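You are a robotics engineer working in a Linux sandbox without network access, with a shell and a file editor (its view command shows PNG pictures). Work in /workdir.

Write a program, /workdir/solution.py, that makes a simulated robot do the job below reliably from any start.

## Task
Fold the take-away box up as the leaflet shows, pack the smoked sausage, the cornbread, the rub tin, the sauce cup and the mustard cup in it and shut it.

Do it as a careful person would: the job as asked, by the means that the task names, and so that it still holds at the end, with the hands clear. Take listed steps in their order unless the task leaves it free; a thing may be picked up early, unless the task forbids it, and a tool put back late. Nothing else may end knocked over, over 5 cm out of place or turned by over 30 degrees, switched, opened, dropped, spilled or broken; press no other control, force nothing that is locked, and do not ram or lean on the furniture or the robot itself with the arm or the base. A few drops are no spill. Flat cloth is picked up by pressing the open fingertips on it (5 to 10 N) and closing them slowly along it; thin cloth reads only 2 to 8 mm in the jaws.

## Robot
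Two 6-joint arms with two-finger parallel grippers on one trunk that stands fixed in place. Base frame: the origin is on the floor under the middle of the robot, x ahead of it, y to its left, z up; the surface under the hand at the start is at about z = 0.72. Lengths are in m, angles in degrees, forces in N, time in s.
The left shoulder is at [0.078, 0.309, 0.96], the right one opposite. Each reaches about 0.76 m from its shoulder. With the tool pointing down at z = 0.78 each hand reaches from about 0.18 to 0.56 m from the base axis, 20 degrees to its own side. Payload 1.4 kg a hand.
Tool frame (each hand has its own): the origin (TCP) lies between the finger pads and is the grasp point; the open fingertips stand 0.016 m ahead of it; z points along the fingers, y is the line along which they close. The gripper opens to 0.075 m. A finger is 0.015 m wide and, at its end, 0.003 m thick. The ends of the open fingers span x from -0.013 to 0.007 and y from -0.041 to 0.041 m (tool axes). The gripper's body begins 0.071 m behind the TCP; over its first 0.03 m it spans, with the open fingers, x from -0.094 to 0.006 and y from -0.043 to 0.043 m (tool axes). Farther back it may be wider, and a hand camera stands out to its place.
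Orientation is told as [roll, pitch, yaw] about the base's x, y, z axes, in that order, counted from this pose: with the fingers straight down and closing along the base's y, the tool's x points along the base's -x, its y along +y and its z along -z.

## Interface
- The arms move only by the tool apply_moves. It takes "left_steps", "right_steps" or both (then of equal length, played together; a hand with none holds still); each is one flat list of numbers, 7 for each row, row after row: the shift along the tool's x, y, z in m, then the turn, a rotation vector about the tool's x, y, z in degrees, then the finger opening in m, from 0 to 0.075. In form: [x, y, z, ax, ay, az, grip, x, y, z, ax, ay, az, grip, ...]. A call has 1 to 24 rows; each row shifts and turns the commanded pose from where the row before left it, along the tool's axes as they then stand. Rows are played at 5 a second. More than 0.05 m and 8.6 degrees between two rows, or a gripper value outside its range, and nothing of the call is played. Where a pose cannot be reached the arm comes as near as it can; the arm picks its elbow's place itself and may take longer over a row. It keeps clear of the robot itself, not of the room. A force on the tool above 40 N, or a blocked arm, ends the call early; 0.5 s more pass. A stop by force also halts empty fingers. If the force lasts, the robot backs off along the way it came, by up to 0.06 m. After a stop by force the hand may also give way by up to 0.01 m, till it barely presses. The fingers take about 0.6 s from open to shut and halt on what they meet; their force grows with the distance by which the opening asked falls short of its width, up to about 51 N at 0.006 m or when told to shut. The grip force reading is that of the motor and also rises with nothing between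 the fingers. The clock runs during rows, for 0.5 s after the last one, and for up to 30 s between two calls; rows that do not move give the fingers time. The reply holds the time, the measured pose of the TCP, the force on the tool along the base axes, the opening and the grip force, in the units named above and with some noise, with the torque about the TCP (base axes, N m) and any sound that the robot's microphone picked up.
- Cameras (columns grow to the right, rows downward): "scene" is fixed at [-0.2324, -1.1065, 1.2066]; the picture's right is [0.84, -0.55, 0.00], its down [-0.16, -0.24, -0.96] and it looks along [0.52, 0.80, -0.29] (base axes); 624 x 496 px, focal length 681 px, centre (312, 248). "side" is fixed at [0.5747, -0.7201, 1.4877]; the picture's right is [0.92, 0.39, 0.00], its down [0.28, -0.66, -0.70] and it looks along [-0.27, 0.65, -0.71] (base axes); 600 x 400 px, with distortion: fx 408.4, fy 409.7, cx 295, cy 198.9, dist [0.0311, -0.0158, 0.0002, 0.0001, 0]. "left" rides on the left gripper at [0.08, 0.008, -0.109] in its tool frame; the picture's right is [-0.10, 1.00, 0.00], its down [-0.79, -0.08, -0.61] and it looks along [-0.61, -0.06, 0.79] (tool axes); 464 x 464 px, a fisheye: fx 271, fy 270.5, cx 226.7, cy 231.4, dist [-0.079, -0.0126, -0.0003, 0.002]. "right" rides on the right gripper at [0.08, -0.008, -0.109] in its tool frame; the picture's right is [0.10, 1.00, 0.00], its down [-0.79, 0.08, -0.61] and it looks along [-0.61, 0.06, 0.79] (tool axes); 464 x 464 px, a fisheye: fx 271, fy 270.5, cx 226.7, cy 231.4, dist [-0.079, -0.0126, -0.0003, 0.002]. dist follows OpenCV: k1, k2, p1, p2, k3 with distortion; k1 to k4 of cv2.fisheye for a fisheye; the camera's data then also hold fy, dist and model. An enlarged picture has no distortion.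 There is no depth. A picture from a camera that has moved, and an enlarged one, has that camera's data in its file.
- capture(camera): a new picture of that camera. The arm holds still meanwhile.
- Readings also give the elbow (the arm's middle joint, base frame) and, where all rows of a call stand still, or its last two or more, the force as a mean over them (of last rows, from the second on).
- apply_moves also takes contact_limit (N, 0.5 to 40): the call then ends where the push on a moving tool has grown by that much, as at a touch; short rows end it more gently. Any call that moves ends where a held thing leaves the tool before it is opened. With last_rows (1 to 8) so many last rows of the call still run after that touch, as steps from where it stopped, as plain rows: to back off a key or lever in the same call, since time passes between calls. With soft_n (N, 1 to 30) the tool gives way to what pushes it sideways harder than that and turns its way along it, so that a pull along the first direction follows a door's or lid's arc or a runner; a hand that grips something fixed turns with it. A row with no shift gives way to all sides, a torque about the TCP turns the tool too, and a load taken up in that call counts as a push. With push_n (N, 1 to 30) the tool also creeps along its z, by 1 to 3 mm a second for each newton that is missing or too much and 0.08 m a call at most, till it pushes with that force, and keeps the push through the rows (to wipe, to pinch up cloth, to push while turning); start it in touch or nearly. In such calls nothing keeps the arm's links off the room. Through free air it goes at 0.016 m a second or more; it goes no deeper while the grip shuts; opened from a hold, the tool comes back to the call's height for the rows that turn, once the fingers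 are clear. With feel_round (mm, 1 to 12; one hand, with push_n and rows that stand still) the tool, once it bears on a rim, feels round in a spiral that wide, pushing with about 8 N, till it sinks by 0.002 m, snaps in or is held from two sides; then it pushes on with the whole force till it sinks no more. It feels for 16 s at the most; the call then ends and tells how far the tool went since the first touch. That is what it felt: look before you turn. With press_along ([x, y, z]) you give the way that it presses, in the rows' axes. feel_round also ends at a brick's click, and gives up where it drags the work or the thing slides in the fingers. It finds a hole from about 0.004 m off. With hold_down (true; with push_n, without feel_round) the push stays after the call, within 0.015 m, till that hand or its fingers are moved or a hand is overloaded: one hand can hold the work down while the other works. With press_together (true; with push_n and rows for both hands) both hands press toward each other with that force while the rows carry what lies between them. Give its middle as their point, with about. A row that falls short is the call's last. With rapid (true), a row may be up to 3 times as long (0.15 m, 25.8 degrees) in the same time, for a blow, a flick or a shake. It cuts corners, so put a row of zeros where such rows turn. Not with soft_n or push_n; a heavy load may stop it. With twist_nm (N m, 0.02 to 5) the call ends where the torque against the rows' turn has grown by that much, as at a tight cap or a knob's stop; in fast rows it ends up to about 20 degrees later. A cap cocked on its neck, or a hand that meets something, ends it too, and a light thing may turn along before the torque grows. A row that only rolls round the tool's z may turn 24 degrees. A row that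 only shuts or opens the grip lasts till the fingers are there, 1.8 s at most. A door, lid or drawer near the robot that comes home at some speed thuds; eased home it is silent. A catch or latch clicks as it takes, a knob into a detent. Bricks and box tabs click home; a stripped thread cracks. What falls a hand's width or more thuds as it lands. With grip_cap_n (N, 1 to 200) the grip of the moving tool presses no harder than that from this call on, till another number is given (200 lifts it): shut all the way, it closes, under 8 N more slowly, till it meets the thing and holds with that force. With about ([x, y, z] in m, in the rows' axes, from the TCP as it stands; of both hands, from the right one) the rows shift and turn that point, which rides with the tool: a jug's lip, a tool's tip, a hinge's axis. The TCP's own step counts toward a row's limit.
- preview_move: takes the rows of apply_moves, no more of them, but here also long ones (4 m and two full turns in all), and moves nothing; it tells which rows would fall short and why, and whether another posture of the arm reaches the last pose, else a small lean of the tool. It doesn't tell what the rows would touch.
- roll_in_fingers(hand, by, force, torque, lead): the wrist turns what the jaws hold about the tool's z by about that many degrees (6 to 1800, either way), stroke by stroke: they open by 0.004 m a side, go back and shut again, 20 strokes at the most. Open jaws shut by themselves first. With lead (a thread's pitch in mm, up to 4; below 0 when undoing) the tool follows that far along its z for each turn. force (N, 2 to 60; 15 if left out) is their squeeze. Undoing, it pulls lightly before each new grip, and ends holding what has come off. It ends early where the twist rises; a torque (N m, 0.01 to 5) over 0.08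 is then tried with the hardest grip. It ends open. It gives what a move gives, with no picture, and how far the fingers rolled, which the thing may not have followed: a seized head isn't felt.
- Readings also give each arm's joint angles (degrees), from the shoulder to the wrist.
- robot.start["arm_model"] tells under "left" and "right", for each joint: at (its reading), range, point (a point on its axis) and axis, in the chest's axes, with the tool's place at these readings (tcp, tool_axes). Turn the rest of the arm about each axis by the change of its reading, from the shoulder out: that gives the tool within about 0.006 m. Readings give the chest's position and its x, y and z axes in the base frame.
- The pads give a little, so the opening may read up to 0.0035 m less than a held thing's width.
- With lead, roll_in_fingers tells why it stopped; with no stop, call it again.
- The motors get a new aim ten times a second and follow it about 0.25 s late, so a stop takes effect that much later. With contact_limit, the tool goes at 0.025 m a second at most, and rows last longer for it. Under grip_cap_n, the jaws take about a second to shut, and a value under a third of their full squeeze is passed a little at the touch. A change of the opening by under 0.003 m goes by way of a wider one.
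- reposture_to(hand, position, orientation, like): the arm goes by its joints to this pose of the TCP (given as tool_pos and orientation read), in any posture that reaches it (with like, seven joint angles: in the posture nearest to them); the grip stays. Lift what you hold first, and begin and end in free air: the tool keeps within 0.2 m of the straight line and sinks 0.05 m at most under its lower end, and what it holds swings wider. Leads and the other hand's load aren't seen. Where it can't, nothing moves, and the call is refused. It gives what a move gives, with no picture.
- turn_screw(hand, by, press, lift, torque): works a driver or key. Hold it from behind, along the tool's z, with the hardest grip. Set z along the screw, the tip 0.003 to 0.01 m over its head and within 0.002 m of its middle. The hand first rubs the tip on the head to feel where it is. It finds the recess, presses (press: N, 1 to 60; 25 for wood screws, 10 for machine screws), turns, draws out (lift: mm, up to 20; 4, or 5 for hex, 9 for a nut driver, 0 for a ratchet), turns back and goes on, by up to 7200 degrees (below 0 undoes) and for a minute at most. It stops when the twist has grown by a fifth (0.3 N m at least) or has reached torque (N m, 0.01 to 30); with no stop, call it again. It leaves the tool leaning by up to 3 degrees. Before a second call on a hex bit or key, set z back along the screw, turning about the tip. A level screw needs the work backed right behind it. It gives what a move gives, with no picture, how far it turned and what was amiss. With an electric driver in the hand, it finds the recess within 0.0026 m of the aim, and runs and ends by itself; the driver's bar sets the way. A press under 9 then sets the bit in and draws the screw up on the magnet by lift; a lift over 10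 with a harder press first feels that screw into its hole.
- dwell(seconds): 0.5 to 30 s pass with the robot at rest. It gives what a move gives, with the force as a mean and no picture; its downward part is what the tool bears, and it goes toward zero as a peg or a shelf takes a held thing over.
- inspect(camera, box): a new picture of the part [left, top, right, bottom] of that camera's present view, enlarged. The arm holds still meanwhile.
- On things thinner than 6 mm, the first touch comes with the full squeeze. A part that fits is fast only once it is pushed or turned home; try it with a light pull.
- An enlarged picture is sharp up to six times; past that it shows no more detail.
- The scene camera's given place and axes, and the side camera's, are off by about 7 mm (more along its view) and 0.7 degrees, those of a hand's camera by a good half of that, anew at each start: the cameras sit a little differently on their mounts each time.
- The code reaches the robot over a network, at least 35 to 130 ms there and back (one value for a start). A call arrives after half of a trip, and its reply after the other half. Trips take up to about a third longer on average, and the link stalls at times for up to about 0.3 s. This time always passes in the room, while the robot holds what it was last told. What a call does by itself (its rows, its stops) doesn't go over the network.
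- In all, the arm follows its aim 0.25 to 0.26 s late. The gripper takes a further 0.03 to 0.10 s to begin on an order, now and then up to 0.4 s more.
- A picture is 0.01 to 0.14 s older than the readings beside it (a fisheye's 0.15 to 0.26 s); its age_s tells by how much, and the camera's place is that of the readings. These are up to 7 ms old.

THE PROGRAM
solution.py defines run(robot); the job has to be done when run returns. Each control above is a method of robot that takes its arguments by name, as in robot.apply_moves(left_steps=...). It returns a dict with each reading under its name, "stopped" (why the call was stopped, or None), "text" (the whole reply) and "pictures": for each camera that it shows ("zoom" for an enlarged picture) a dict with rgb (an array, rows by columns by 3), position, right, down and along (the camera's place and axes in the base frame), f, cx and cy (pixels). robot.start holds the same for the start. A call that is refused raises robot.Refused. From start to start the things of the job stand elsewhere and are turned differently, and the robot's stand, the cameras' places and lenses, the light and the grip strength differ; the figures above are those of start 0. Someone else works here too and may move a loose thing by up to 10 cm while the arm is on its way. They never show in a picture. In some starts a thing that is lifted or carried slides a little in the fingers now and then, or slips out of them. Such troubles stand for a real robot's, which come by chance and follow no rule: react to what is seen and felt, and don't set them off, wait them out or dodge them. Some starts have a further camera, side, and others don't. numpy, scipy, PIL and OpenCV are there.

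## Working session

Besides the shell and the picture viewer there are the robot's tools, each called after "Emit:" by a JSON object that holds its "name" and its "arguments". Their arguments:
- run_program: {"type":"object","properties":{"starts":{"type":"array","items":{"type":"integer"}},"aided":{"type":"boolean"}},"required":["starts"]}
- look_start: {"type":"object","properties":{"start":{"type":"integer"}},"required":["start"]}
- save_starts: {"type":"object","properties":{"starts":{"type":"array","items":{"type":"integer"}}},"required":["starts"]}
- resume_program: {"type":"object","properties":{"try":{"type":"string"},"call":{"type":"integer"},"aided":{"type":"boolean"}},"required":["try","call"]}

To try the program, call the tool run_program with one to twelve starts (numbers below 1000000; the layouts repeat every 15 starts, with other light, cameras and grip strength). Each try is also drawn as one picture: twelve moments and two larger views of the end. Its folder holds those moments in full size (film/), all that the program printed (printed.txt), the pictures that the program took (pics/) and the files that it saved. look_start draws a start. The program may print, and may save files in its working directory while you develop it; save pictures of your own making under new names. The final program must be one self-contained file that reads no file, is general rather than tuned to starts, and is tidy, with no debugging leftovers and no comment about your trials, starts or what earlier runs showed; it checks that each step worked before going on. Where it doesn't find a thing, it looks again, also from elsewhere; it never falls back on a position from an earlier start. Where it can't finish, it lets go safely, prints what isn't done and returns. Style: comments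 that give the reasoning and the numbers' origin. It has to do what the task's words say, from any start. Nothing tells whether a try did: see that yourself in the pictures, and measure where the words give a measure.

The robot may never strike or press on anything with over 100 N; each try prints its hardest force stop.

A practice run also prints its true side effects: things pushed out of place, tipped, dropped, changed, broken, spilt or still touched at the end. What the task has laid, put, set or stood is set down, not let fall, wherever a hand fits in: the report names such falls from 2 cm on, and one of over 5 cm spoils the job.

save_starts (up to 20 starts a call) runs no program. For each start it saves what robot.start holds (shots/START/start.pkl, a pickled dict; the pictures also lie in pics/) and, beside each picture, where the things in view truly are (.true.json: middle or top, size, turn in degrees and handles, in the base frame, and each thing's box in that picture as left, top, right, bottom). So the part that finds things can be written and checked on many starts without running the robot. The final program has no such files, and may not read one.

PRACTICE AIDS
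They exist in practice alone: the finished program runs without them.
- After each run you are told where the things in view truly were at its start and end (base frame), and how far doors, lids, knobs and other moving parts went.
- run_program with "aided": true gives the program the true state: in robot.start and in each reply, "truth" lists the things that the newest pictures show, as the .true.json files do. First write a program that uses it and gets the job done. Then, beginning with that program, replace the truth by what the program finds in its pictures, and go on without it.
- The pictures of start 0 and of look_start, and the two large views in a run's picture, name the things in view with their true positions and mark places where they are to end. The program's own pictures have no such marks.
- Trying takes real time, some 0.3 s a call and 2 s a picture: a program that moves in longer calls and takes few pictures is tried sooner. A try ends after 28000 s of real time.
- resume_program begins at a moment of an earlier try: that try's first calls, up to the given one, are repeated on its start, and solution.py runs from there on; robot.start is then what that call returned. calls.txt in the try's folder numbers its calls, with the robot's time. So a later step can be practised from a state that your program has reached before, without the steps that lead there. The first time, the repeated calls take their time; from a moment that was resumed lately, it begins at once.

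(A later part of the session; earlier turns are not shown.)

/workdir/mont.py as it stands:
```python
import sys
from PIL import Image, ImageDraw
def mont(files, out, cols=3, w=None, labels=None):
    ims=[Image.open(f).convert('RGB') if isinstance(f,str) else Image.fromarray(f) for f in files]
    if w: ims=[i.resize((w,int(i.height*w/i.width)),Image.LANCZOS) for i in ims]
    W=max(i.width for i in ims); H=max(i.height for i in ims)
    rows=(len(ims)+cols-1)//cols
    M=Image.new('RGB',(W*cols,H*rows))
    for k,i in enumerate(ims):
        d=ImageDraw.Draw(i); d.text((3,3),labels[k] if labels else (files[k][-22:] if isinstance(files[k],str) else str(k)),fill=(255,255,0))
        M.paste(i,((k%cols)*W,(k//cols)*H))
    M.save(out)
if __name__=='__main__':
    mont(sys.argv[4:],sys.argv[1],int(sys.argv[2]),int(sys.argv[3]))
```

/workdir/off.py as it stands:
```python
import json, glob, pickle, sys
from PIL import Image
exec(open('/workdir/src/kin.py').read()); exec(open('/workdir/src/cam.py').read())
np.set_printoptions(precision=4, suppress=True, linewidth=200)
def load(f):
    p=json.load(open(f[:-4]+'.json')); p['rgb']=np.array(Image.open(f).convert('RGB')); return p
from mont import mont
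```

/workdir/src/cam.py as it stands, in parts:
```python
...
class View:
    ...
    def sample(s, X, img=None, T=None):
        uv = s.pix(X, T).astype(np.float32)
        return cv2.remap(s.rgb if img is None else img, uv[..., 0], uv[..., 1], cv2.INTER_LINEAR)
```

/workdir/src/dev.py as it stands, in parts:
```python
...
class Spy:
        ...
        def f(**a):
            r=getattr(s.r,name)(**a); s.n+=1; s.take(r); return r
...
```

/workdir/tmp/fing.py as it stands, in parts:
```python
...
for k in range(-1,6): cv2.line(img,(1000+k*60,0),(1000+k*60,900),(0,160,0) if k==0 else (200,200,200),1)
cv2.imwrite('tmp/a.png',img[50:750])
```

Emit:
{"name": "run_program", "arguments": {"starts": [15,16,17,18,19,20,21,22], "aided": true}}

```text
start 15: the program ran to its end; ended at 1 s after 2 calls; force stops 0; side effects: none; picture: runs/037_start15/film.png
truly, at the start (base frame, m): take-away box middle [0.472, 0.021, 0.721], turned 153.0 degrees; smoked sausage middle [0.554, 0.41, 0.739], turned 106.0 degrees; take-away box inside top [0.472, 0.02, 0.723], turned 153.0 degrees; cornbread middle [0.587, 0.294, 0.741], turned 16.0 degrees; rub tin middle [0.291, -0.408, 0.739], turned 91.0 degrees; sauce cup middle [0.461, -0.406, 0.742], turned 91.0 degrees; mustard cup middle [0.376, -0.407, 0.742], turned 91.0 degrees; take-away box lid flap middle [0.323, -0.276, 0.721], turned to 0.0 degrees (shut 90.0, open 0.0); take-away box lid middle [0.371, -0.181, 0.721], turned to 0.0 degrees (shut 90.0, open 0.0); take-away box right lid wing middle [0.264, -0.131, 0.721], turned to 0.0 degrees (shut 90.0, open 0.0); take-away box left lid wing middle [0.474, -0.237, 0.721], turned to 0.0 degrees (shut 90.0, open 0.0); sauce board middle [0.376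, -0.407, 0.724], turned 91.0 degrees; take-away box back wall middle [0.42, -0.082, 0.721], turned to -0.0 degrees (shut 90.0, open 0.0); take-away box right back ear middle [0.306, -0.024, 0.721], turned to 0.0 degrees (shut 90.0, open 0.0); take-away box left back ear middle [0.535, -0.139, 0.721], turned to 0.0 degrees (shut 90.0, open 0.0); take-away box right front ear middle [0.41, 0.182, 0.721], turned to -0.0 degrees (shut 90.0, open 0.0)
truly, at the end (base frame, m): take-away box middle [0.472, 0.021, 0.721], turned 153.0 degrees; smoked sausage middle [0.554, 0.41, 0.739], turned 106.0 degrees; take-away box inside top [0.472, 0.02, 0.723], turned 153.0 degrees; cornbread middle [0.587, 0.294, 0.741], turned 16.0 degrees; rub tin middle [0.291, -0.408, 0.739], turned 91.0 degrees; sauce cup middle [0.461, -0.406, 0.742], turned 91.0 degrees; mustard cup middle [0.376, -0.407, 0.742], turned 91.0 degrees; take-away box lid flap middle [0.323, -0.276, 0.721], turned to 0.0 degrees (shut 90.0, open 0.0); take-away box lid middle [0.371, -0.181, 0.721], turned to 0.0 degrees (shut 90.0, open 0.0); take-away box right lid wing middle [0.264, -0.131, 0.721], turned to 0.0 degrees (shut 90.0, open 0.0); take-away box left lid wing middle [0.474, -0.237, 0.721], turned to 0.0 degrees (shut 90.0, open 0.0); sauce board middle [0.376, -0.407, 0.724], turned 91.0 degrees; take-away box back wall middle [0.42, -0.082, 0.721], turned to -0.0 degrees (shut 90.0, open 0.0); take-away box right back ear middle [0.306, -0.024, 0.721], turned to 0.0 degrees (shut 90.0, open 0.0); take-away box left back ear middle [0.535, -0.139, 0.721], turned to 0.0 degrees (shut 90.0, open 0.0); take-away box right front ear middle [0.41, 0.182, 0.721], turned to -0.0 degrees (shut 90.0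, open 0.0)
truly, parts that move: take-away box lid flap turns from 90 (shut) to 0 (open) degrees: 0 at the start, 0 to 0 on the way, 0 at the end; take-away box lid turns from 90 (shut) to 0 (open) degrees: 0 at the start, 0 to 0 on the way, 0 at the end; take-away box right lid wing turns from 90 (shut) to 0 (open) degrees: 0 at the start, 0 to 0 on the way, 0 at the end; take-away box left lid wing turns from 90 (shut) to 0 (open) degrees: 0 at the start, 0 to 0 on the way, 0 at the end; take-away box back wall turns from 90 (shut) to 0 (open) degrees: -0 at the start, -0 to -0 on the way, -0 at the end; take-away box right back ear turns from 90 (shut) to 0 (open) degrees: 0 at the start, 0 to 0 on the way, 0 at the end; take-away box left back ear turns from 90 (shut) to 0 (open) degrees: 0 at the start, 0 to 0 on the way, 0 at the end; take-away box right front ear turns from 90 (shut) to 0 (open) degrees: -0 at the start, -0 to -0 on the way, -0 at the end

start 16: the program ran to its end; ended at 7 s after 8 calls; force stops 0; side effects: none; picture: runs/037_start16/film.png
truly, at the start (base frame, m): take-away box middle [0.479, -0.01, 0.721], turned -180.0 degrees; smoked sausage middle [0.478, 0.383, 0.739], turned -154.0 degrees; take-away box inside top [0.479, -0.012, 0.723], turned -180.0 degrees; cornbread middle [0.586, 0.436, 0.741], turned 116.0 degrees; rub tin middle [0.491, -0.441, 0.739], turned -93.0 degrees; sauce cup middle [0.321, -0.432, 0.742], turned -93.0 degrees; mustard cup middle [0.406, -0.436, 0.742], turned -93.0 degrees; take-away box right back ear middle [0.352, -0.126, 0.721], turned to 0.0 degrees (shut 90.0, open 0.0); take-away box right lid wing middle [0.362, -0.241, 0.721], turned to 0.0 degrees (shut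 90.0, open 0.0); take-away box back wall middle [0.48, -0.126, 0.721], turned to -0.0 degrees (shut 90.0, open 0.0); take-away box lid middle [0.48, -0.237, 0.721], turned to 0.0 degrees (shut 90.0, open 0.0); take-away box right side middle [0.351, -0.011, 0.721], turned to 0.0 degrees (shut 90.0, open 0.0); take-away box lid flap middle [0.481, -0.343, 0.721], turned to 0.0 degrees (shut 90.0, open 0.0); serving board middle [0.519, 0.403, 0.725], turned 116.0 degrees; take-away box left lid wing middle [0.598, -0.24, 0.721], turned to 0.0 degrees (shut 90.0, open 0.0); take-away box left back ear middle [0.608, -0.125, 0.721], turned to 0.0 degrees (shut 90.0, open 0.0)
truly, at the end (base frame, m): take-away box middle [0.479, -0.01, 0.721], turned -180.0 degrees; smoked sausage middle [0.478, 0.383, 0.739], turned -154.0 degrees; take-away box inside top [0.479, -0.012, 0.723], turned -180.0 degrees; cornbread middle [0.586, 0.436, 0.741], turned 116.0 degrees; rub tin middle [0.491, -0.441, 0.739], turned -93.0 degrees; sauce cup middle [0.321, -0.432, 0.742], turned -93.0 degrees; mustard cup middle [0.406, -0.436, 0.742], turned -93.0 degrees; take-away box right front ear middle [0.35, 0.104, 0.721], turned to -0.0 degrees (shut 90.0, open 0.0); sauce board middle [0.406, -0.436, 0.724], turned -93.0 degrees; take-away box right side middle [0.351, -0.011, 0.721], turned to 0.0 degrees (shut 90.0, open 0.0); take-away box front wall middle [0.478, 0.105, 0.721], turned to -0.0 degrees (shut 90.0, open 0.0); take-away box wall top middle [0.478, 0.135, 0.721], turned to -0.0 degrees (shut 90.0, open 0.0); take-away box inner wall middle [0.478, 0.165, 0.721], turned to -0.0 degrees (shut 90.0, open 0.0); take-away box lid flap middle [0.481, -0.343, 0.721],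 turned to 0.0 degrees (shut 90.0, open 0.0); take-away box right lid wing middle [0.362, -0.241, 0.721], turned to 0.0 degrees (shut 90.0, open 0.0); take-away box right back ear middle [0.352, -0.126, 0.721], turned to 0.0 degrees (shut 90.0, open 0.0)
truly, parts that move: take-away box right back ear turns from 90 (shut) to 0 (open) degrees: 0 at the start, 0 to 0 on the way, 0 at the end; take-away box right lid wing turns from 90 (shut) to 0 (open) degrees: 0 at the start, 0 to 0 on the way, 0 at the end; take-away box back wall turns from 90 (shut) to 0 (open) degrees: -0 at the start, -0 to -0 on the way, -0 at the end; take-away box lid turns from 90 (shut) to 0 (open) degrees: 0 at the start, 0 to 0 on the way, 0 at the end; take-away box right side turns from 90 (shut) to 0 (open) degrees: 0 at the start, 0 to 0 on the way, 0 at the end; take-away box lid flap turns from 90 (shut) to 0 (open) degrees: 0 at the start, 0 to 0 on the way, 0 at the end; take-away box left lid wing turns from 90 (shut) to 0 (open) degrees: 0 at the start, 0 to 0 on the way, 0 at the end; take-away box left back ear turns from 90 (shut) to 0 (open) degrees: 0 at the start, 0 to 0 on the way, 0 at the end

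start 17: the program ran to its end; ended at 1 s after 2 calls; force stops 0; side effects: none; picture: runs/037_start17/film.png
truly, at the start (base frame, m): take-away box middle [0.483, -0.03, 0.721], turned 171.0 degrees; smoked sausage middle [0.509, 0.403, 0.739], turned 150.0 degrees; take-away box inside top [0.483, -0.031, 0.723], turned 171.0 degrees; cornbread middle [0.613, 0.342, 0.741], turned 60.0 degrees; rub tin middle [0.737, -0.39, 0.739], turned -78.0 degrees; sauce cup middle [0.571, -0.425, 0.742], turned -78.0 degrees; mustard cup middle [0.654, -0.407, 0.742], turned -78.0 degrees; serving board middle [0.548, 0.38, 0.725], turned 60.0 degrees; take-away box lid flap middle [0.432, -0.358, 0.721], turned to 0.0 degrees (shut 90.0, open 0.0); smoker lid middle [0.161, 0.799, 0.872], turned to -0.0 degrees (shut 0.0, open 102.0); take-away box right lid wing middle [0.332, -0.239, 0.721], turned to 0.0 degrees (shut 90.0, open 0.0); take-away box lid middle [0.448, -0.253, 0.721], turned to 0.0 degrees (shut 90.0, open 0.0); take-away box inner wall middle [0.51, 0.143, 0.721], turned to -0.0 degrees (shut 90.0, open 0.0); take-away box right front ear middle [0.374, 0.103, 0.721], turned to -0.0 degrees (shut 90.0, open 0.0); smoker chimney cap middle [0.287, 0.916, 0.954], turned to 100.0 degrees (shut 0.0, open 100.0)
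truly, at the end (base frame, m): take-away box middle [0.483, -0.03, 0.721], turned 171.0 degrees; smoked sausage middle [0.509, 0.403, 0.739], turned 150.0 degrees; take-away box inside top [0.483, -0.031, 0.723], turned 171.0 degrees; cornbread middle [0.613, 0.342, 0.741], turned 60.0 degrees; rub tin middle [0.737, -0.39, 0.739], turned -78.0 degrees; sauce cup middle [0.571, -0.425, 0.742], turned -78.0 degrees; mustard cup middle [0.654, -0.407, 0.742], turned -78.0 degrees; serving board middle [0.548, 0.38, 0.725], turned 60.0 degrees; take-away box lid flap middle [0.432, -0.358, 0.721], turned to 0.0 degrees (shut 90.0, open 0.0); smoker lid middle [0.161, 0.799, 0.872], turned to -0.0 degrees (shut 0.0, open 102.0); take-away box right lid wing middle [0.332, -0.239, 0.721], turned to 0.0 degrees (shut 90.0, open 0.0); take-away box lid middle [0.448, -0.253, 0.721], turned to 0.0 degrees (shut 90.0, open 0.0); smoker chimney cap middle [0.287, 0.916, 0.954], turned to 100.0 degrees (shut 0.0, open 100.0); take-away box inner wall middle [0.51, 0.143, 0.721], turned to -0.0 degrees (shut 90.0, open 0.0); take-away box right front ear middle [0.374, 0.103, 0.721], turned to -0.0 degrees (shut 90.0, open 0.0)
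truly, parts that move: take-away box lid flap turns from 90 (shut) to 0 (open) degrees: 0 at the start, 0 to 0 on the way, 0 at the end; smoker lid turns from 0 (shut) to 102 (open) degrees: -0 at the start, -0 to -0 on the way, -0 at the end; take-away box right lid wing turns from 90 (shut) to 0 (open) degrees: 0 at the start, 0 to 0 on the way, 0 at the end; take-away box lid turns from 90 (shut) to 0 (open) degrees: 0 at the start, 0 to 0 on the way, 0 at the end; take-away box inner wall turns from 90 (shut) to 0 (open) degrees: -0 at the start, -0 to -0 on the way, -0 at the end; take-away box right front ear turns from 90 (shut) to 0 (open) degrees: -0 at the start, -0 to -0 on the way, -0 at the end; smoker chimney cap turns from 0 (shut) to 100 (open) degrees: 100 at the start, 100 to 100 on the way, 100 at the end

start 18: the program ran to its end; ended at 8 s after 8 calls; force stops 0; side effects: none; picture: runs/037_start18/film.png
truly, at the start (base frame, m): take-away box middle [0.501, -0.132, 0.721], turned 7.0 degrees; smoked sausage middle [0.395, 0.356, 0.739], turned -142.0 degrees; take-away box inside top [0.5, -0.13, 0.723], turned 7.0 degrees; cornbread middle [0.489, 0.43, 0.741], turned 128.0 degrees; rub tin middle [0.57, -0.42, 0.739], turned -87.0 degrees; sauce cup middle [0.4, -0.428, 0.742], turned -87.0 degrees; mustard cup middle [0.485, -0.424, 0.742], turned -87.0 degrees; serving board middle [0.43, 0.384, 0.725], turned 128.0 degrees; sauce board middle [0.485, -0.424, 0.724], turned -87.0 degrees; take-away box lid flap middle [0.463, 0.198, 0.721], turned to 0.0 degrees (shut 90.0, open 0.0); take-away box left front ear middle [0.387, -0.261, 0.721], turned to -0.0 degrees (shut 90.0, open 0.0); smoker lid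 middle [0.161, 0.799, 0.872], turned to -0.0 degrees (shut 0.0, open 102.0); take-away box inner wall middle [0.521, -0.306, 0.721], turned to 0.0 degrees (shut 90.0, open 0.0); take-away box left lid wing middle [0.357, 0.083, 0.721], turned to 0.0 degrees (shut 90.0, open 0.0); take-away box lid middle [0.475, 0.093, 0.721], turned to 0.0 degrees (shut 90.0, open 0.0); take-away box wall top middle [0.517, -0.277, 0.721], turned to -0.0 degrees (shut 90.0, open 0.0)
truly, at the end (base frame, m): take-away box middle [0.501, -0.132, 0.721], turned 7.0 degrees; smoked sausage middle [0.395, 0.356, 0.739], turned -142.0 degrees; take-away box inside top [0.5, -0.13, 0.723], turned 7.0 degrees; cornbread middle [0.489, 0.43, 0.741], turned 128.0 degrees; rub tin middle [0.57, -0.42, 0.739], turned -87.0 degrees; sauce cup middle [0.4, -0.428, 0.742], turned -87.0 degrees; mustard cup middle [0.485, -0.424, 0.742], turned -87.0 degrees; take-away box left lid wing middle [0.357, 0.083, 0.721], turned to 0.0 degrees (shut 90.0, open 0.0); sauce board middle [0.485, -0.424, 0.724], turned -87.0 degrees; take-away box left back ear middle [0.36, -0.032, 0.721], turned to 0.0 degrees (shut 90.0, open 0.0); take-away box left front ear middle [0.387, -0.261, 0.721], turned to -0.0 degrees (shut 90.0, open 0.0); take-away box lid middle [0.475, 0.093, 0.721], turned to 0.0 degrees (shut 90.0, open 0.0); take-away box lid flap middle [0.463, 0.198, 0.721], turned to 0.0 degrees (shut 90.0, open 0.0); take-away box inner wall middle [0.521, -0.306, 0.721], turned to 0.0 degrees (shut 90.0, open 0.0); take-away box back wall middle [0.487, -0.017, 0.721], turned to -0.0 degrees (shut 90.0, open 0.0); take-away box wall top middle [0.517, -0.277, 0.721], turned to -0.0 degrees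 (shut 90.0, open 0.0)
truly, parts that move: take-away box lid flap turns from 90 (shut) to 0 (open) degrees: 0 at the start, 0 to 0 on the way, 0 at the end; take-away box left front ear turns from 90 (shut) to 0 (open) degrees: -0 at the start, -0 to -0 on the way, -0 at the end; smoker lid turns from 0 (shut) to 102 (open) degrees: -0 at the start, -0 to -0 on the way, -0 at the end; take-away box inner wall turns from 90 (shut) to 0 (open) degrees: 0 at the start, 0 to 0 on the way, 0 at the end; take-away box left lid wing turns from 90 (shut) to 0 (open) degrees: 0 at the start, 0 to 0 on the way, 0 at the end; take-away box lid turns from 90 (shut) to 0 (open) degrees: 0 at the start, 0 to 0 on the way, 0 at the end; take-away box wall top turns from 90 (shut) to 0 (open) degrees: -0 at the start, -0 to -0 on the way, -0 at the end; take-away box left side turns from 90 (shut) to 0 (open) degrees: 0 at the start, 0 to 0 on the way, 0 at the end

start 19: the program ran to its end; ended at 8 s after 8 calls; force stops 0; side effects: none; picture: runs/037_start19/film.png
truly, at the start (base frame, m): take-away box middle [0.339, 0.024, 0.721], turned -167.0 degrees; smoked sausage middle [0.375, 0.336, 0.739], turned -139.0 degrees; take-away box inside top [0.339, 0.022, 0.723], turned -167.0 degrees; cornbread middle [0.466, 0.414, 0.741], turned 131.0 degrees; rub tin middle [0.451, -0.429, 0.739], turned -88.0 degrees; sauce cup middle [0.281, -0.434, 0.742], turned -88.0 degrees; mustard cup middle [0.366, -0.432, 0.742], turned -88.0 degrees; take-away box front wall middle [0.314, 0.137, 0.721], turned to -0.0 degrees (shut 90.0, open 0.0); take-away box wall top middle [0.307, 0.166, 0.721], turned to -0.0 degrees (shut 90.0, open 0.0); take-away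 box inner wall middle [0.301, 0.194, 0.721], turned to -0.0 degrees (shut 90.0, open 0.0); take-away box right front ear middle [0.189, 0.108, 0.721], turned to -0.0 degrees (shut 90.0, open 0.0); take-away box left front ear middle [0.439, 0.164, 0.721], turned to -0.0 degrees (shut 90.0, open 0.0); take-away box right side middle [0.214, -0.004, 0.721], turned to 0.0 degrees (shut 90.0, open 0.0); take-away box right lid wing middle [0.274, -0.226, 0.721], turned to 0.0 degrees (shut 90.0, open 0.0); take-away box left side middle [0.464, 0.051, 0.721], turned to 0.0 degrees (shut 90.0, open 0.0); take-away box right back ear middle [0.239, -0.116, 0.721], turned to 0.0 degrees (shut 90.0, open 0.0)
truly, at the end (base frame, m): take-away box middle [0.339, 0.024, 0.721], turned -167.0 degrees; smoked sausage middle [0.375, 0.336, 0.739], turned -139.0 degrees; take-away box inside top [0.339, 0.022, 0.723], turned -167.0 degrees; cornbread middle [0.466, 0.414, 0.741], turned 131.0 degrees; rub tin middle [0.451, -0.429, 0.739], turned -88.0 degrees; sauce cup middle [0.281, -0.434, 0.742], turned -88.0 degrees; mustard cup middle [0.366, -0.432, 0.742], turned -88.0 degrees; sauce board middle [0.366, -0.432, 0.724], turned -88.0 degrees; take-away box front wall middle [0.314, 0.137, 0.721], turned to -0.0 degrees (shut 90.0, open 0.0); take-away box wall top middle [0.307, 0.166, 0.721], turned to -0.0 degrees (shut 90.0, open 0.0); take-away box inner wall middle [0.301, 0.194, 0.721], turned to -0.0 degrees (shut 90.0, open 0.0); take-away box right front ear middle [0.189, 0.108, 0.721], turned to -0.0 degrees (shut 90.0, open 0.0); take-away box right side middle [0.214, -0.004, 0.721], turned to 0.0 degrees (shut 90.0, open 0.0); take-away box left front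 ear middle [0.439, 0.164, 0.721], turned to -0.0 degrees (shut 90.0, open 0.0); take-away box lid flap middle [0.411, -0.301, 0.721], turned to 0.0 degrees (shut 90.0, open 0.0); take-away box left side middle [0.464, 0.051, 0.721], turned to 0.0 degrees (shut 90.0, open 0.0)
truly, parts that move: take-away box front wall turns from 90 (shut) to 0 (open) degrees: -0 at the start, -0 to -0 on the way, -0 at the end; take-away box wall top turns from 90 (shut) to 0 (open) degrees: -0 at the start, -0 to -0 on the way, -0 at the end; take-away box inner wall turns from 90 (shut) to 0 (open) degrees: -0 at the start, -0 to -0 on the way, -0 at the end; take-away box right front ear turns from 90 (shut) to 0 (open) degrees: -0 at the start, -0 to -0 on the way, -0 at the end; take-away box left front ear turns from 90 (shut) to 0 (open) degrees: -0 at the start, -0 to -0 on the way, -0 at the end; take-away box right side turns from 90 (shut) to 0 (open) degrees: 0 at the start, 0 to 0 on the way, 0 at the end; take-away box right lid wing turns from 90 (shut) to 0 (open) degrees: 0 at the start, 0 to 0 on the way, 0 at the end; take-away box left side turns from 90 (shut) to 0 (open) degrees: 0 at the start, 0 to 0 on the way, 0 at the end

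start 20: the program ran to its end; ended at 7 s after 8 calls; force stops 0; side effects: none; picture: runs/037_start20/film.png
truly, at the start (base frame, m): take-away box middle [0.45, -0.016, 0.721], turned -175.0 degrees; smoked sausage middle [0.361, 0.318, 0.739], turned 168.0 degrees; take-away box inside top [0.45, -0.018, 0.723], turned -175.0 degrees; cornbread middle [0.479, 0.293, 0.741], turned 78.0 degrees; rub tin middle [0.501, -0.447, 0.739], turned -97.0 degrees; sauce cup middle [0.332, -0.426, 0.742], turned -97.0 degrees; mustard cup middle [0.416, -0.437, 0.742], turned -97.0 degrees; take-away box right lid wing middle [0.352, -0.255, 0.721], turned to 0.0 degrees (shut 90.0, open 0.0); take-away box right back ear middle [0.332, -0.142, 0.721], turned to 0.0 degrees (shut 90.0, open 0.0); take-away box right front ear middle [0.313, 0.087, 0.721], turned to -0.0 degrees (shut 90.0, open 0.0); take-away box lid middle [0.469, -0.242, 0.721], turned to 0.0 degrees (shut 90.0, open 0.0); take-away box back wall middle [0.46, -0.132, 0.721], turned to -0.0 degrees (shut 90.0, open 0.0); take-away box right side middle [0.322, -0.027, 0.721], turned to 0.0 degrees (shut 90.0, open 0.0); take-away box lid flap middle [0.478, -0.347, 0.721], turned to 0.0 degrees (shut 90.0, open 0.0); take-away box front wall middle [0.44, 0.099, 0.721], turned to -0.0 degrees (shut 90.0, open 0.0); take-away box wall top middle [0.438, 0.129, 0.721], turned to -0.0 degrees (shut 90.0, open 0.0)
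truly, at the end (base frame, m): take-away box middle [0.45, -0.016, 0.721], turned -175.0 degrees; smoked sausage middle [0.361, 0.318, 0.739], turned 168.0 degrees; take-away box inside top [0.45, -0.018, 0.723], turned -175.0 degrees; cornbread middle [0.479, 0.293, 0.741], turned 78.0 degrees; rub tin middle [0.501, -0.447, 0.739], turned -97.0 degrees; sauce cup middle [0.332, -0.426, 0.742], turned -97.0 degrees; mustard cup middle [0.416, -0.437, 0.742], turned -97.0 degrees; take-away box right front ear middle [0.313, 0.087, 0.721], turned to -0.0 degrees (shut 90.0, open 0.0); sauce board middle [0.416, -0.437, 0.724], turned -97.0 degrees; take-away box wall top middle [0.438, 0.129, 0.721], turned to -0.0 degrees (shut 90.0, open 0.0); take-away box inner wall middle [0.435, 0.158, 0.721], turned to -0.0 degrees (shut 90.0, open 0.0); take-away box front wall middle [0.44, 0.099, 0.721], turned to -0.0 degrees (shut 90.0, open 0.0); take-away box right side middle [0.322, -0.027, 0.721], turned to 0.0 degrees (shut 90.0, open 0.0); take-away box lid flap middle [0.478, -0.347, 0.721], turned to 0.0 degrees (shut 90.0, open 0.0); take-away box right lid wing middle [0.352, -0.255, 0.721], turned to 0.0 degrees (shut 90.0, open 0.0); serving board middle [0.405, 0.308, 0.725], turned 78.0 degrees
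truly, parts that move: take-away box right lid wing turns from 90 (shut) to 0 (open) degrees: 0 at the start, 0 to 0 on the way, 0 at the end; take-away box right back ear turns from 90 (shut) to 0 (open) degrees: 0 at the start, 0 to 0 on the way, 0 at the end; take-away box right front ear turns from 90 (shut) to 0 (open) degrees: -0 at the start, -0 to -0 on the way, -0 at the end; take-away box lid turns from 90 (shut) to 0 (open) degrees: 0 at the start, 0 to 0 on the way, 0 at the end; take-away box back wall turns from 90 (shut) to 0 (open) degrees: -0 at the start, -0 to -0 on the way, -0 at the end; take-away box right side turns from 90 (shut) to 0 (open) degrees: 0 at the start, 0 to 0 on the way, 0 at the end; take-away box lid flap turns from 90 (shut) to 0 (open) degrees: 0 at the start, 0 to 0 on the way, 0 at the end; take-away box front wall turns from 90 (shut) to 0 (open) degrees: -0 at the start, -0 to -0 on the way, -0 at the end

start 21: the program ran to its end; ended at 7 s after 8 calls; force stops 0; side effects: none; picture: runs/037_start21/film.png
truly, at the start (base frame, m): take-away box middle [0.408, 0.085, 0.721], turned -168.0 degrees; smoked sausage middle [0.326, 0.518, 0.739], turned 67.0 degrees; take-away box inside top [0.408, 0.083, 0.723], turned -168.0 degrees; cornbread middle [0.28, 0.407, 0.741], turned -23.0 degrees; rub tin middle [0.462, -0.332, 0.739], turned -89.0 degrees; sauce cup middle [0.292, -0.336, 0.742], turned -89.0 degrees; mustard cup middle [0.377, -0.334, 0.742], turned -89.0 degrees; take-away box right lid wing middle [0.341, -0.165, 0.721], turned to 0.0 degrees (shut 90.0, open 0.0); take-away box lid middle [0.456, -0.137, 0.721], turned to 0.0 degrees (shut 90.0, open 0.0); take-away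 box right back ear middle [0.307, -0.055, 0.721], turned to 0.0 degrees (shut 90.0, open 0.0); take-away box lid flap middle [0.478, -0.24, 0.721], turned to 0.0 degrees (shut 90.0, open 0.0); take-away box back wall middle [0.432, -0.029, 0.721], turned to -0.0 degrees (shut 90.0, open 0.0); sauce board middle [0.377, -0.334, 0.724], turned -89.0 degrees; take-away box right front ear middle [0.258, 0.17, 0.721], turned to -0.0 degrees (shut 90.0, open 0.0); take-away box front wall middle [0.383, 0.198, 0.721], turned to -0.0 degrees (shut 90.0, open 0.0); take-away box right side middle [0.282, 0.057, 0.721], turned to 0.0 degrees (shut 90.0, open 0.0)
truly, at the end (base frame, m): take-away box middle [0.408, 0.085, 0.721], turned -168.0 degrees; smoked sausage middle [0.326, 0.518, 0.739], turned 67.0 degrees; take-away box inside top [0.408, 0.083, 0.723], turned -168.0 degrees; cornbread middle [0.28, 0.407, 0.741], turned -23.0 degrees; rub tin middle [0.462, -0.332, 0.739], turned -89.0 degrees; sauce cup middle [0.292, -0.336, 0.742], turned -89.0 degrees; mustard cup middle [0.377, -0.334, 0.742], turned -89.0 degrees; take-away box right side middle [0.282, 0.057, 0.721], turned to 0.0 degrees (shut 90.0, open 0.0); take-away box right front ear middle [0.258, 0.17, 0.721], turned to -0.0 degrees (shut 90.0, open 0.0); take-away box front wall middle [0.383, 0.198, 0.721], turned to -0.0 degrees (shut 90.0, open 0.0); sauce board middle [0.377, -0.334, 0.724], turned -89.0 degrees; take-away box wall top middle [0.377, 0.227, 0.721], turned to -0.0 degrees (shut 90.0, open 0.0); take-away box right back ear middle [0.307, -0.055, 0.721], turned to 0.0 degrees (shut 90.0, open 0.0); take-away box inner wall middle [0.37, 0.256, 0.721], turned to -0.0 degrees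 (shut 90.0, open 0.0); take-away box back wall middle [0.432, -0.029, 0.721], turned to -0.0 degrees (shut 90.0, open 0.0); take-away box left side middle [0.533, 0.112, 0.721], turned to 0.0 degrees (shut 90.0, open 0.0)
truly, parts that move: take-away box right lid wing turns from 90 (shut) to 0 (open) degrees: 0 at the start, 0 to 0 on the way, 0 at the end; take-away box lid turns from 90 (shut) to 0 (open) degrees: 0 at the start, 0 to 0 on the way, 0 at the end; take-away box right back ear turns from 90 (shut) to 0 (open) degrees: 0 at the start, 0 to 0 on the way, 0 at the end; take-away box lid flap turns from 90 (shut) to 0 (open) degrees: 0 at the start, 0 to 0 on the way, 0 at the end; take-away box back wall turns from 90 (shut) to 0 (open) degrees: -0 at the start, -0 to -0 on the way, -0 at the end; take-away box right front ear turns from 90 (shut) to 0 (open) degrees: -0 at the start, -0 to -0 on the way, -0 at the end; take-away box front wall turns from 90 (shut) to 0 (open) degrees: -0 at the start, -0 to -0 on the way, -0 at the end; take-away box right side turns from 90 (shut) to 0 (open) degrees: 0 at the start, 0 to 0 on the way, 0 at the end

start 22: the program ran to its end; ended at 8 s after 8 calls; force stops 0; side effects: none; picture: runs/037_start22/film.png
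truly, at the start (base frame, m): take-away box middle [0.418, -0.008, 0.721], turned -179.0 degrees; smoked sausage middle [0.302, 0.27, 0.739], turned -102.0 degrees; take-away box inside top [0.418, -0.009, 0.723], turned -179.0 degrees; cornbread middle [0.327, 0.388, 0.741], turned 168.0 degrees; rub tin middle [0.532, -0.447, 0.739], turned -91.0 degrees; sauce cup middle [0.362, -0.442, 0.742], turned -91.0 degrees; mustard cup middle [0.447, -0.445, 0.742], turned -91.0 degrees; take-away box right front ear middle [0.287, 0.104, 0.721], turned to -0.0 degrees (shut 90.0, open 0.0); take-away box right side middle [0.289, -0.011, 0.721], turned to 0.0 degrees (shut 90.0, open 0.0); take-away box front wall middle [0.415, 0.108, 0.721], turned to -0.0 degrees (shut 90.0, open 0.0); take-away box wall top middle [0.414, 0.138, 0.721], turned to -0.0 degrees (shut 90.0, open 0.0); take-away box inner wall middle [0.414, 0.167, 0.721], turned to -0.0 degrees (shut 90.0, open 0.0); sauce board middle [0.447, -0.445, 0.724], turned -91.0 degrees; take-away box right back ear middle [0.292, -0.126, 0.721], turned to 0.0 degrees (shut 90.0, open 0.0); take-away box left front ear middle [0.543, 0.11, 0.721], turned to -0.0 degrees (shut 90.0, open 0.0); take-away box back wall middle [0.42, -0.123, 0.721], turned to -0.0 degrees (shut 90.0, open 0.0)
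truly, at the end (base frame, m): take-away box middle [0.418, -0.008, 0.721], turned -179.0 degrees; smoked sausage middle [0.302, 0.27, 0.739], turned -102.0 degrees; take-away box inside top [0.418, -0.009, 0.723], turned -179.0 degrees; cornbread middle [0.327, 0.388, 0.741], turned 168.0 degrees; rub tin middle [0.532, -0.447, 0.739], turned -91.0 degrees; sauce cup middle [0.362, -0.442, 0.742], turned -91.0 degrees; mustard cup middle [0.447, -0.445, 0.742], turned -91.0 degrees; take-away box right front ear middle [0.287, 0.104, 0.721], turned to -0.0 degrees (shut 90.0, open 0.0); take-away box front wall middle [0.415, 0.108, 0.721], turned to -0.0 degrees (shut 90.0, open 0.0); take-away box right side middle [0.289, -0.011, 0.721], turned to 0.0 degrees (shut 90.0, open 0.0); sauce board middle [0.447, -0.445, 0.724], turned -91.0 degrees; take-away box wall top middle [0.414, 0.138, 0.721], turned to -0.0 degrees (shut 90.0, open 0.0); take-away box inner wall middle [0.414, 0.167, 0.721], turned to -0.0 degrees (shut 90.0, open 0.0); take-away box lid flap middle [0.425, -0.34, 0.721], turned to 0.0 degrees (shut 90.0, open 0.0); serving board middle [0.312, 0.314, 0.725], turned 168.0 degrees; take-away box right lid wing middle [0.305, -0.24, 0.721], turned to 0.0 degrees (shut 90.0, open 0.0)
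truly, parts that move: take-away box right front ear turns from 90 (shut) to 0 (open) degrees: -0 at the start, -0 to -0 on the way, -0 at the end; take-away box right side turns from 90 (shut) to 0 (open) degrees: 0 at the start, 0 to 0 on the way, 0 at the end; take-away box front wall turns from 90 (shut) to 0 (open) degrees: -0 at the start, -0 to -0 on the way, -0 at the end; take-away box wall top turns from 90 (shut) to 0 (open) degrees: -0 at the start, -0 to -0 on the way, -0 at the end; take-away box inner wall turns from 90 (shut) to 0 (open) degrees: -0 at the start, -0 to -0 on the way, -0 at the end; take-away box right back ear turns from 90 (shut) to 0 (open) degrees: 0 at the start, 0 to 0 on the way, 0 at the end; take-away box left front ear turns from 90 (shut) to 0 (open) degrees: -0 at the start, -0 to -0 on the way, -0 at the end; take-away box back wall turns from 90 (shut) to 0 (open) degrees: -0 at the start, -0 to -0 on the way, -0 at the end
```

```bash
cd /workdir; for d in $(ls -d runs/* | tail -8); do echo $d $(cat $d/log.txt) $(stat -c %y $d/log.txt | cut -c12-19); done
```

```text
runs/037_start16 6.6 01:43:07
runs/037_start18 7.8 01:43:12
runs/037_start19 7.4 01:43:10
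runs/037_start20 7.2 01:42:26
runs/037_start21 6.6 01:42:24
runs/037_start22 7.8 01:42:22
```

```bash
cd /workdir
cat > tmp/sv.py <<'E'
import sys; sys.path.insert(0,'/workdir')
from off import *
xs=np.arange(.9,.1,-.002); ys=np.arange(.75,-.65,-.002)
G=np.stack([*np.meshgrid(xs,ys,indexing='ij'),np.full((len(xs),len(ys)),.723)],-1)
ims=[]
for s in (16,18,21):
    st,tr,out=pickle.load(open(f'runs/037_start{s}/survey.pkl','rb'))
    for side,q,p in (out[1],):
        v=View(p); ims.append(cv2.resize(v.rgb,(400,400)))
        im=v.sample(G); ims.append(im); f=cv2.GaussianBlur(im.astype(np.float32),(0,0),1.5)+1
        r=f[...,2]/f[...,0]; m=np.median(r[150:300,300:450]); ims.append(np.repeat(np.clip(128+(r-m)*1500,0,255).astype(np.uint8)[...,None],3,-1))
Image.fromarray(np.vstack([np.hstack(ims[i:i+3]) for i in (0,3,6)])).save('tmp/a.png')
E
python tmp/sv.py
```

```text
(no output)
```

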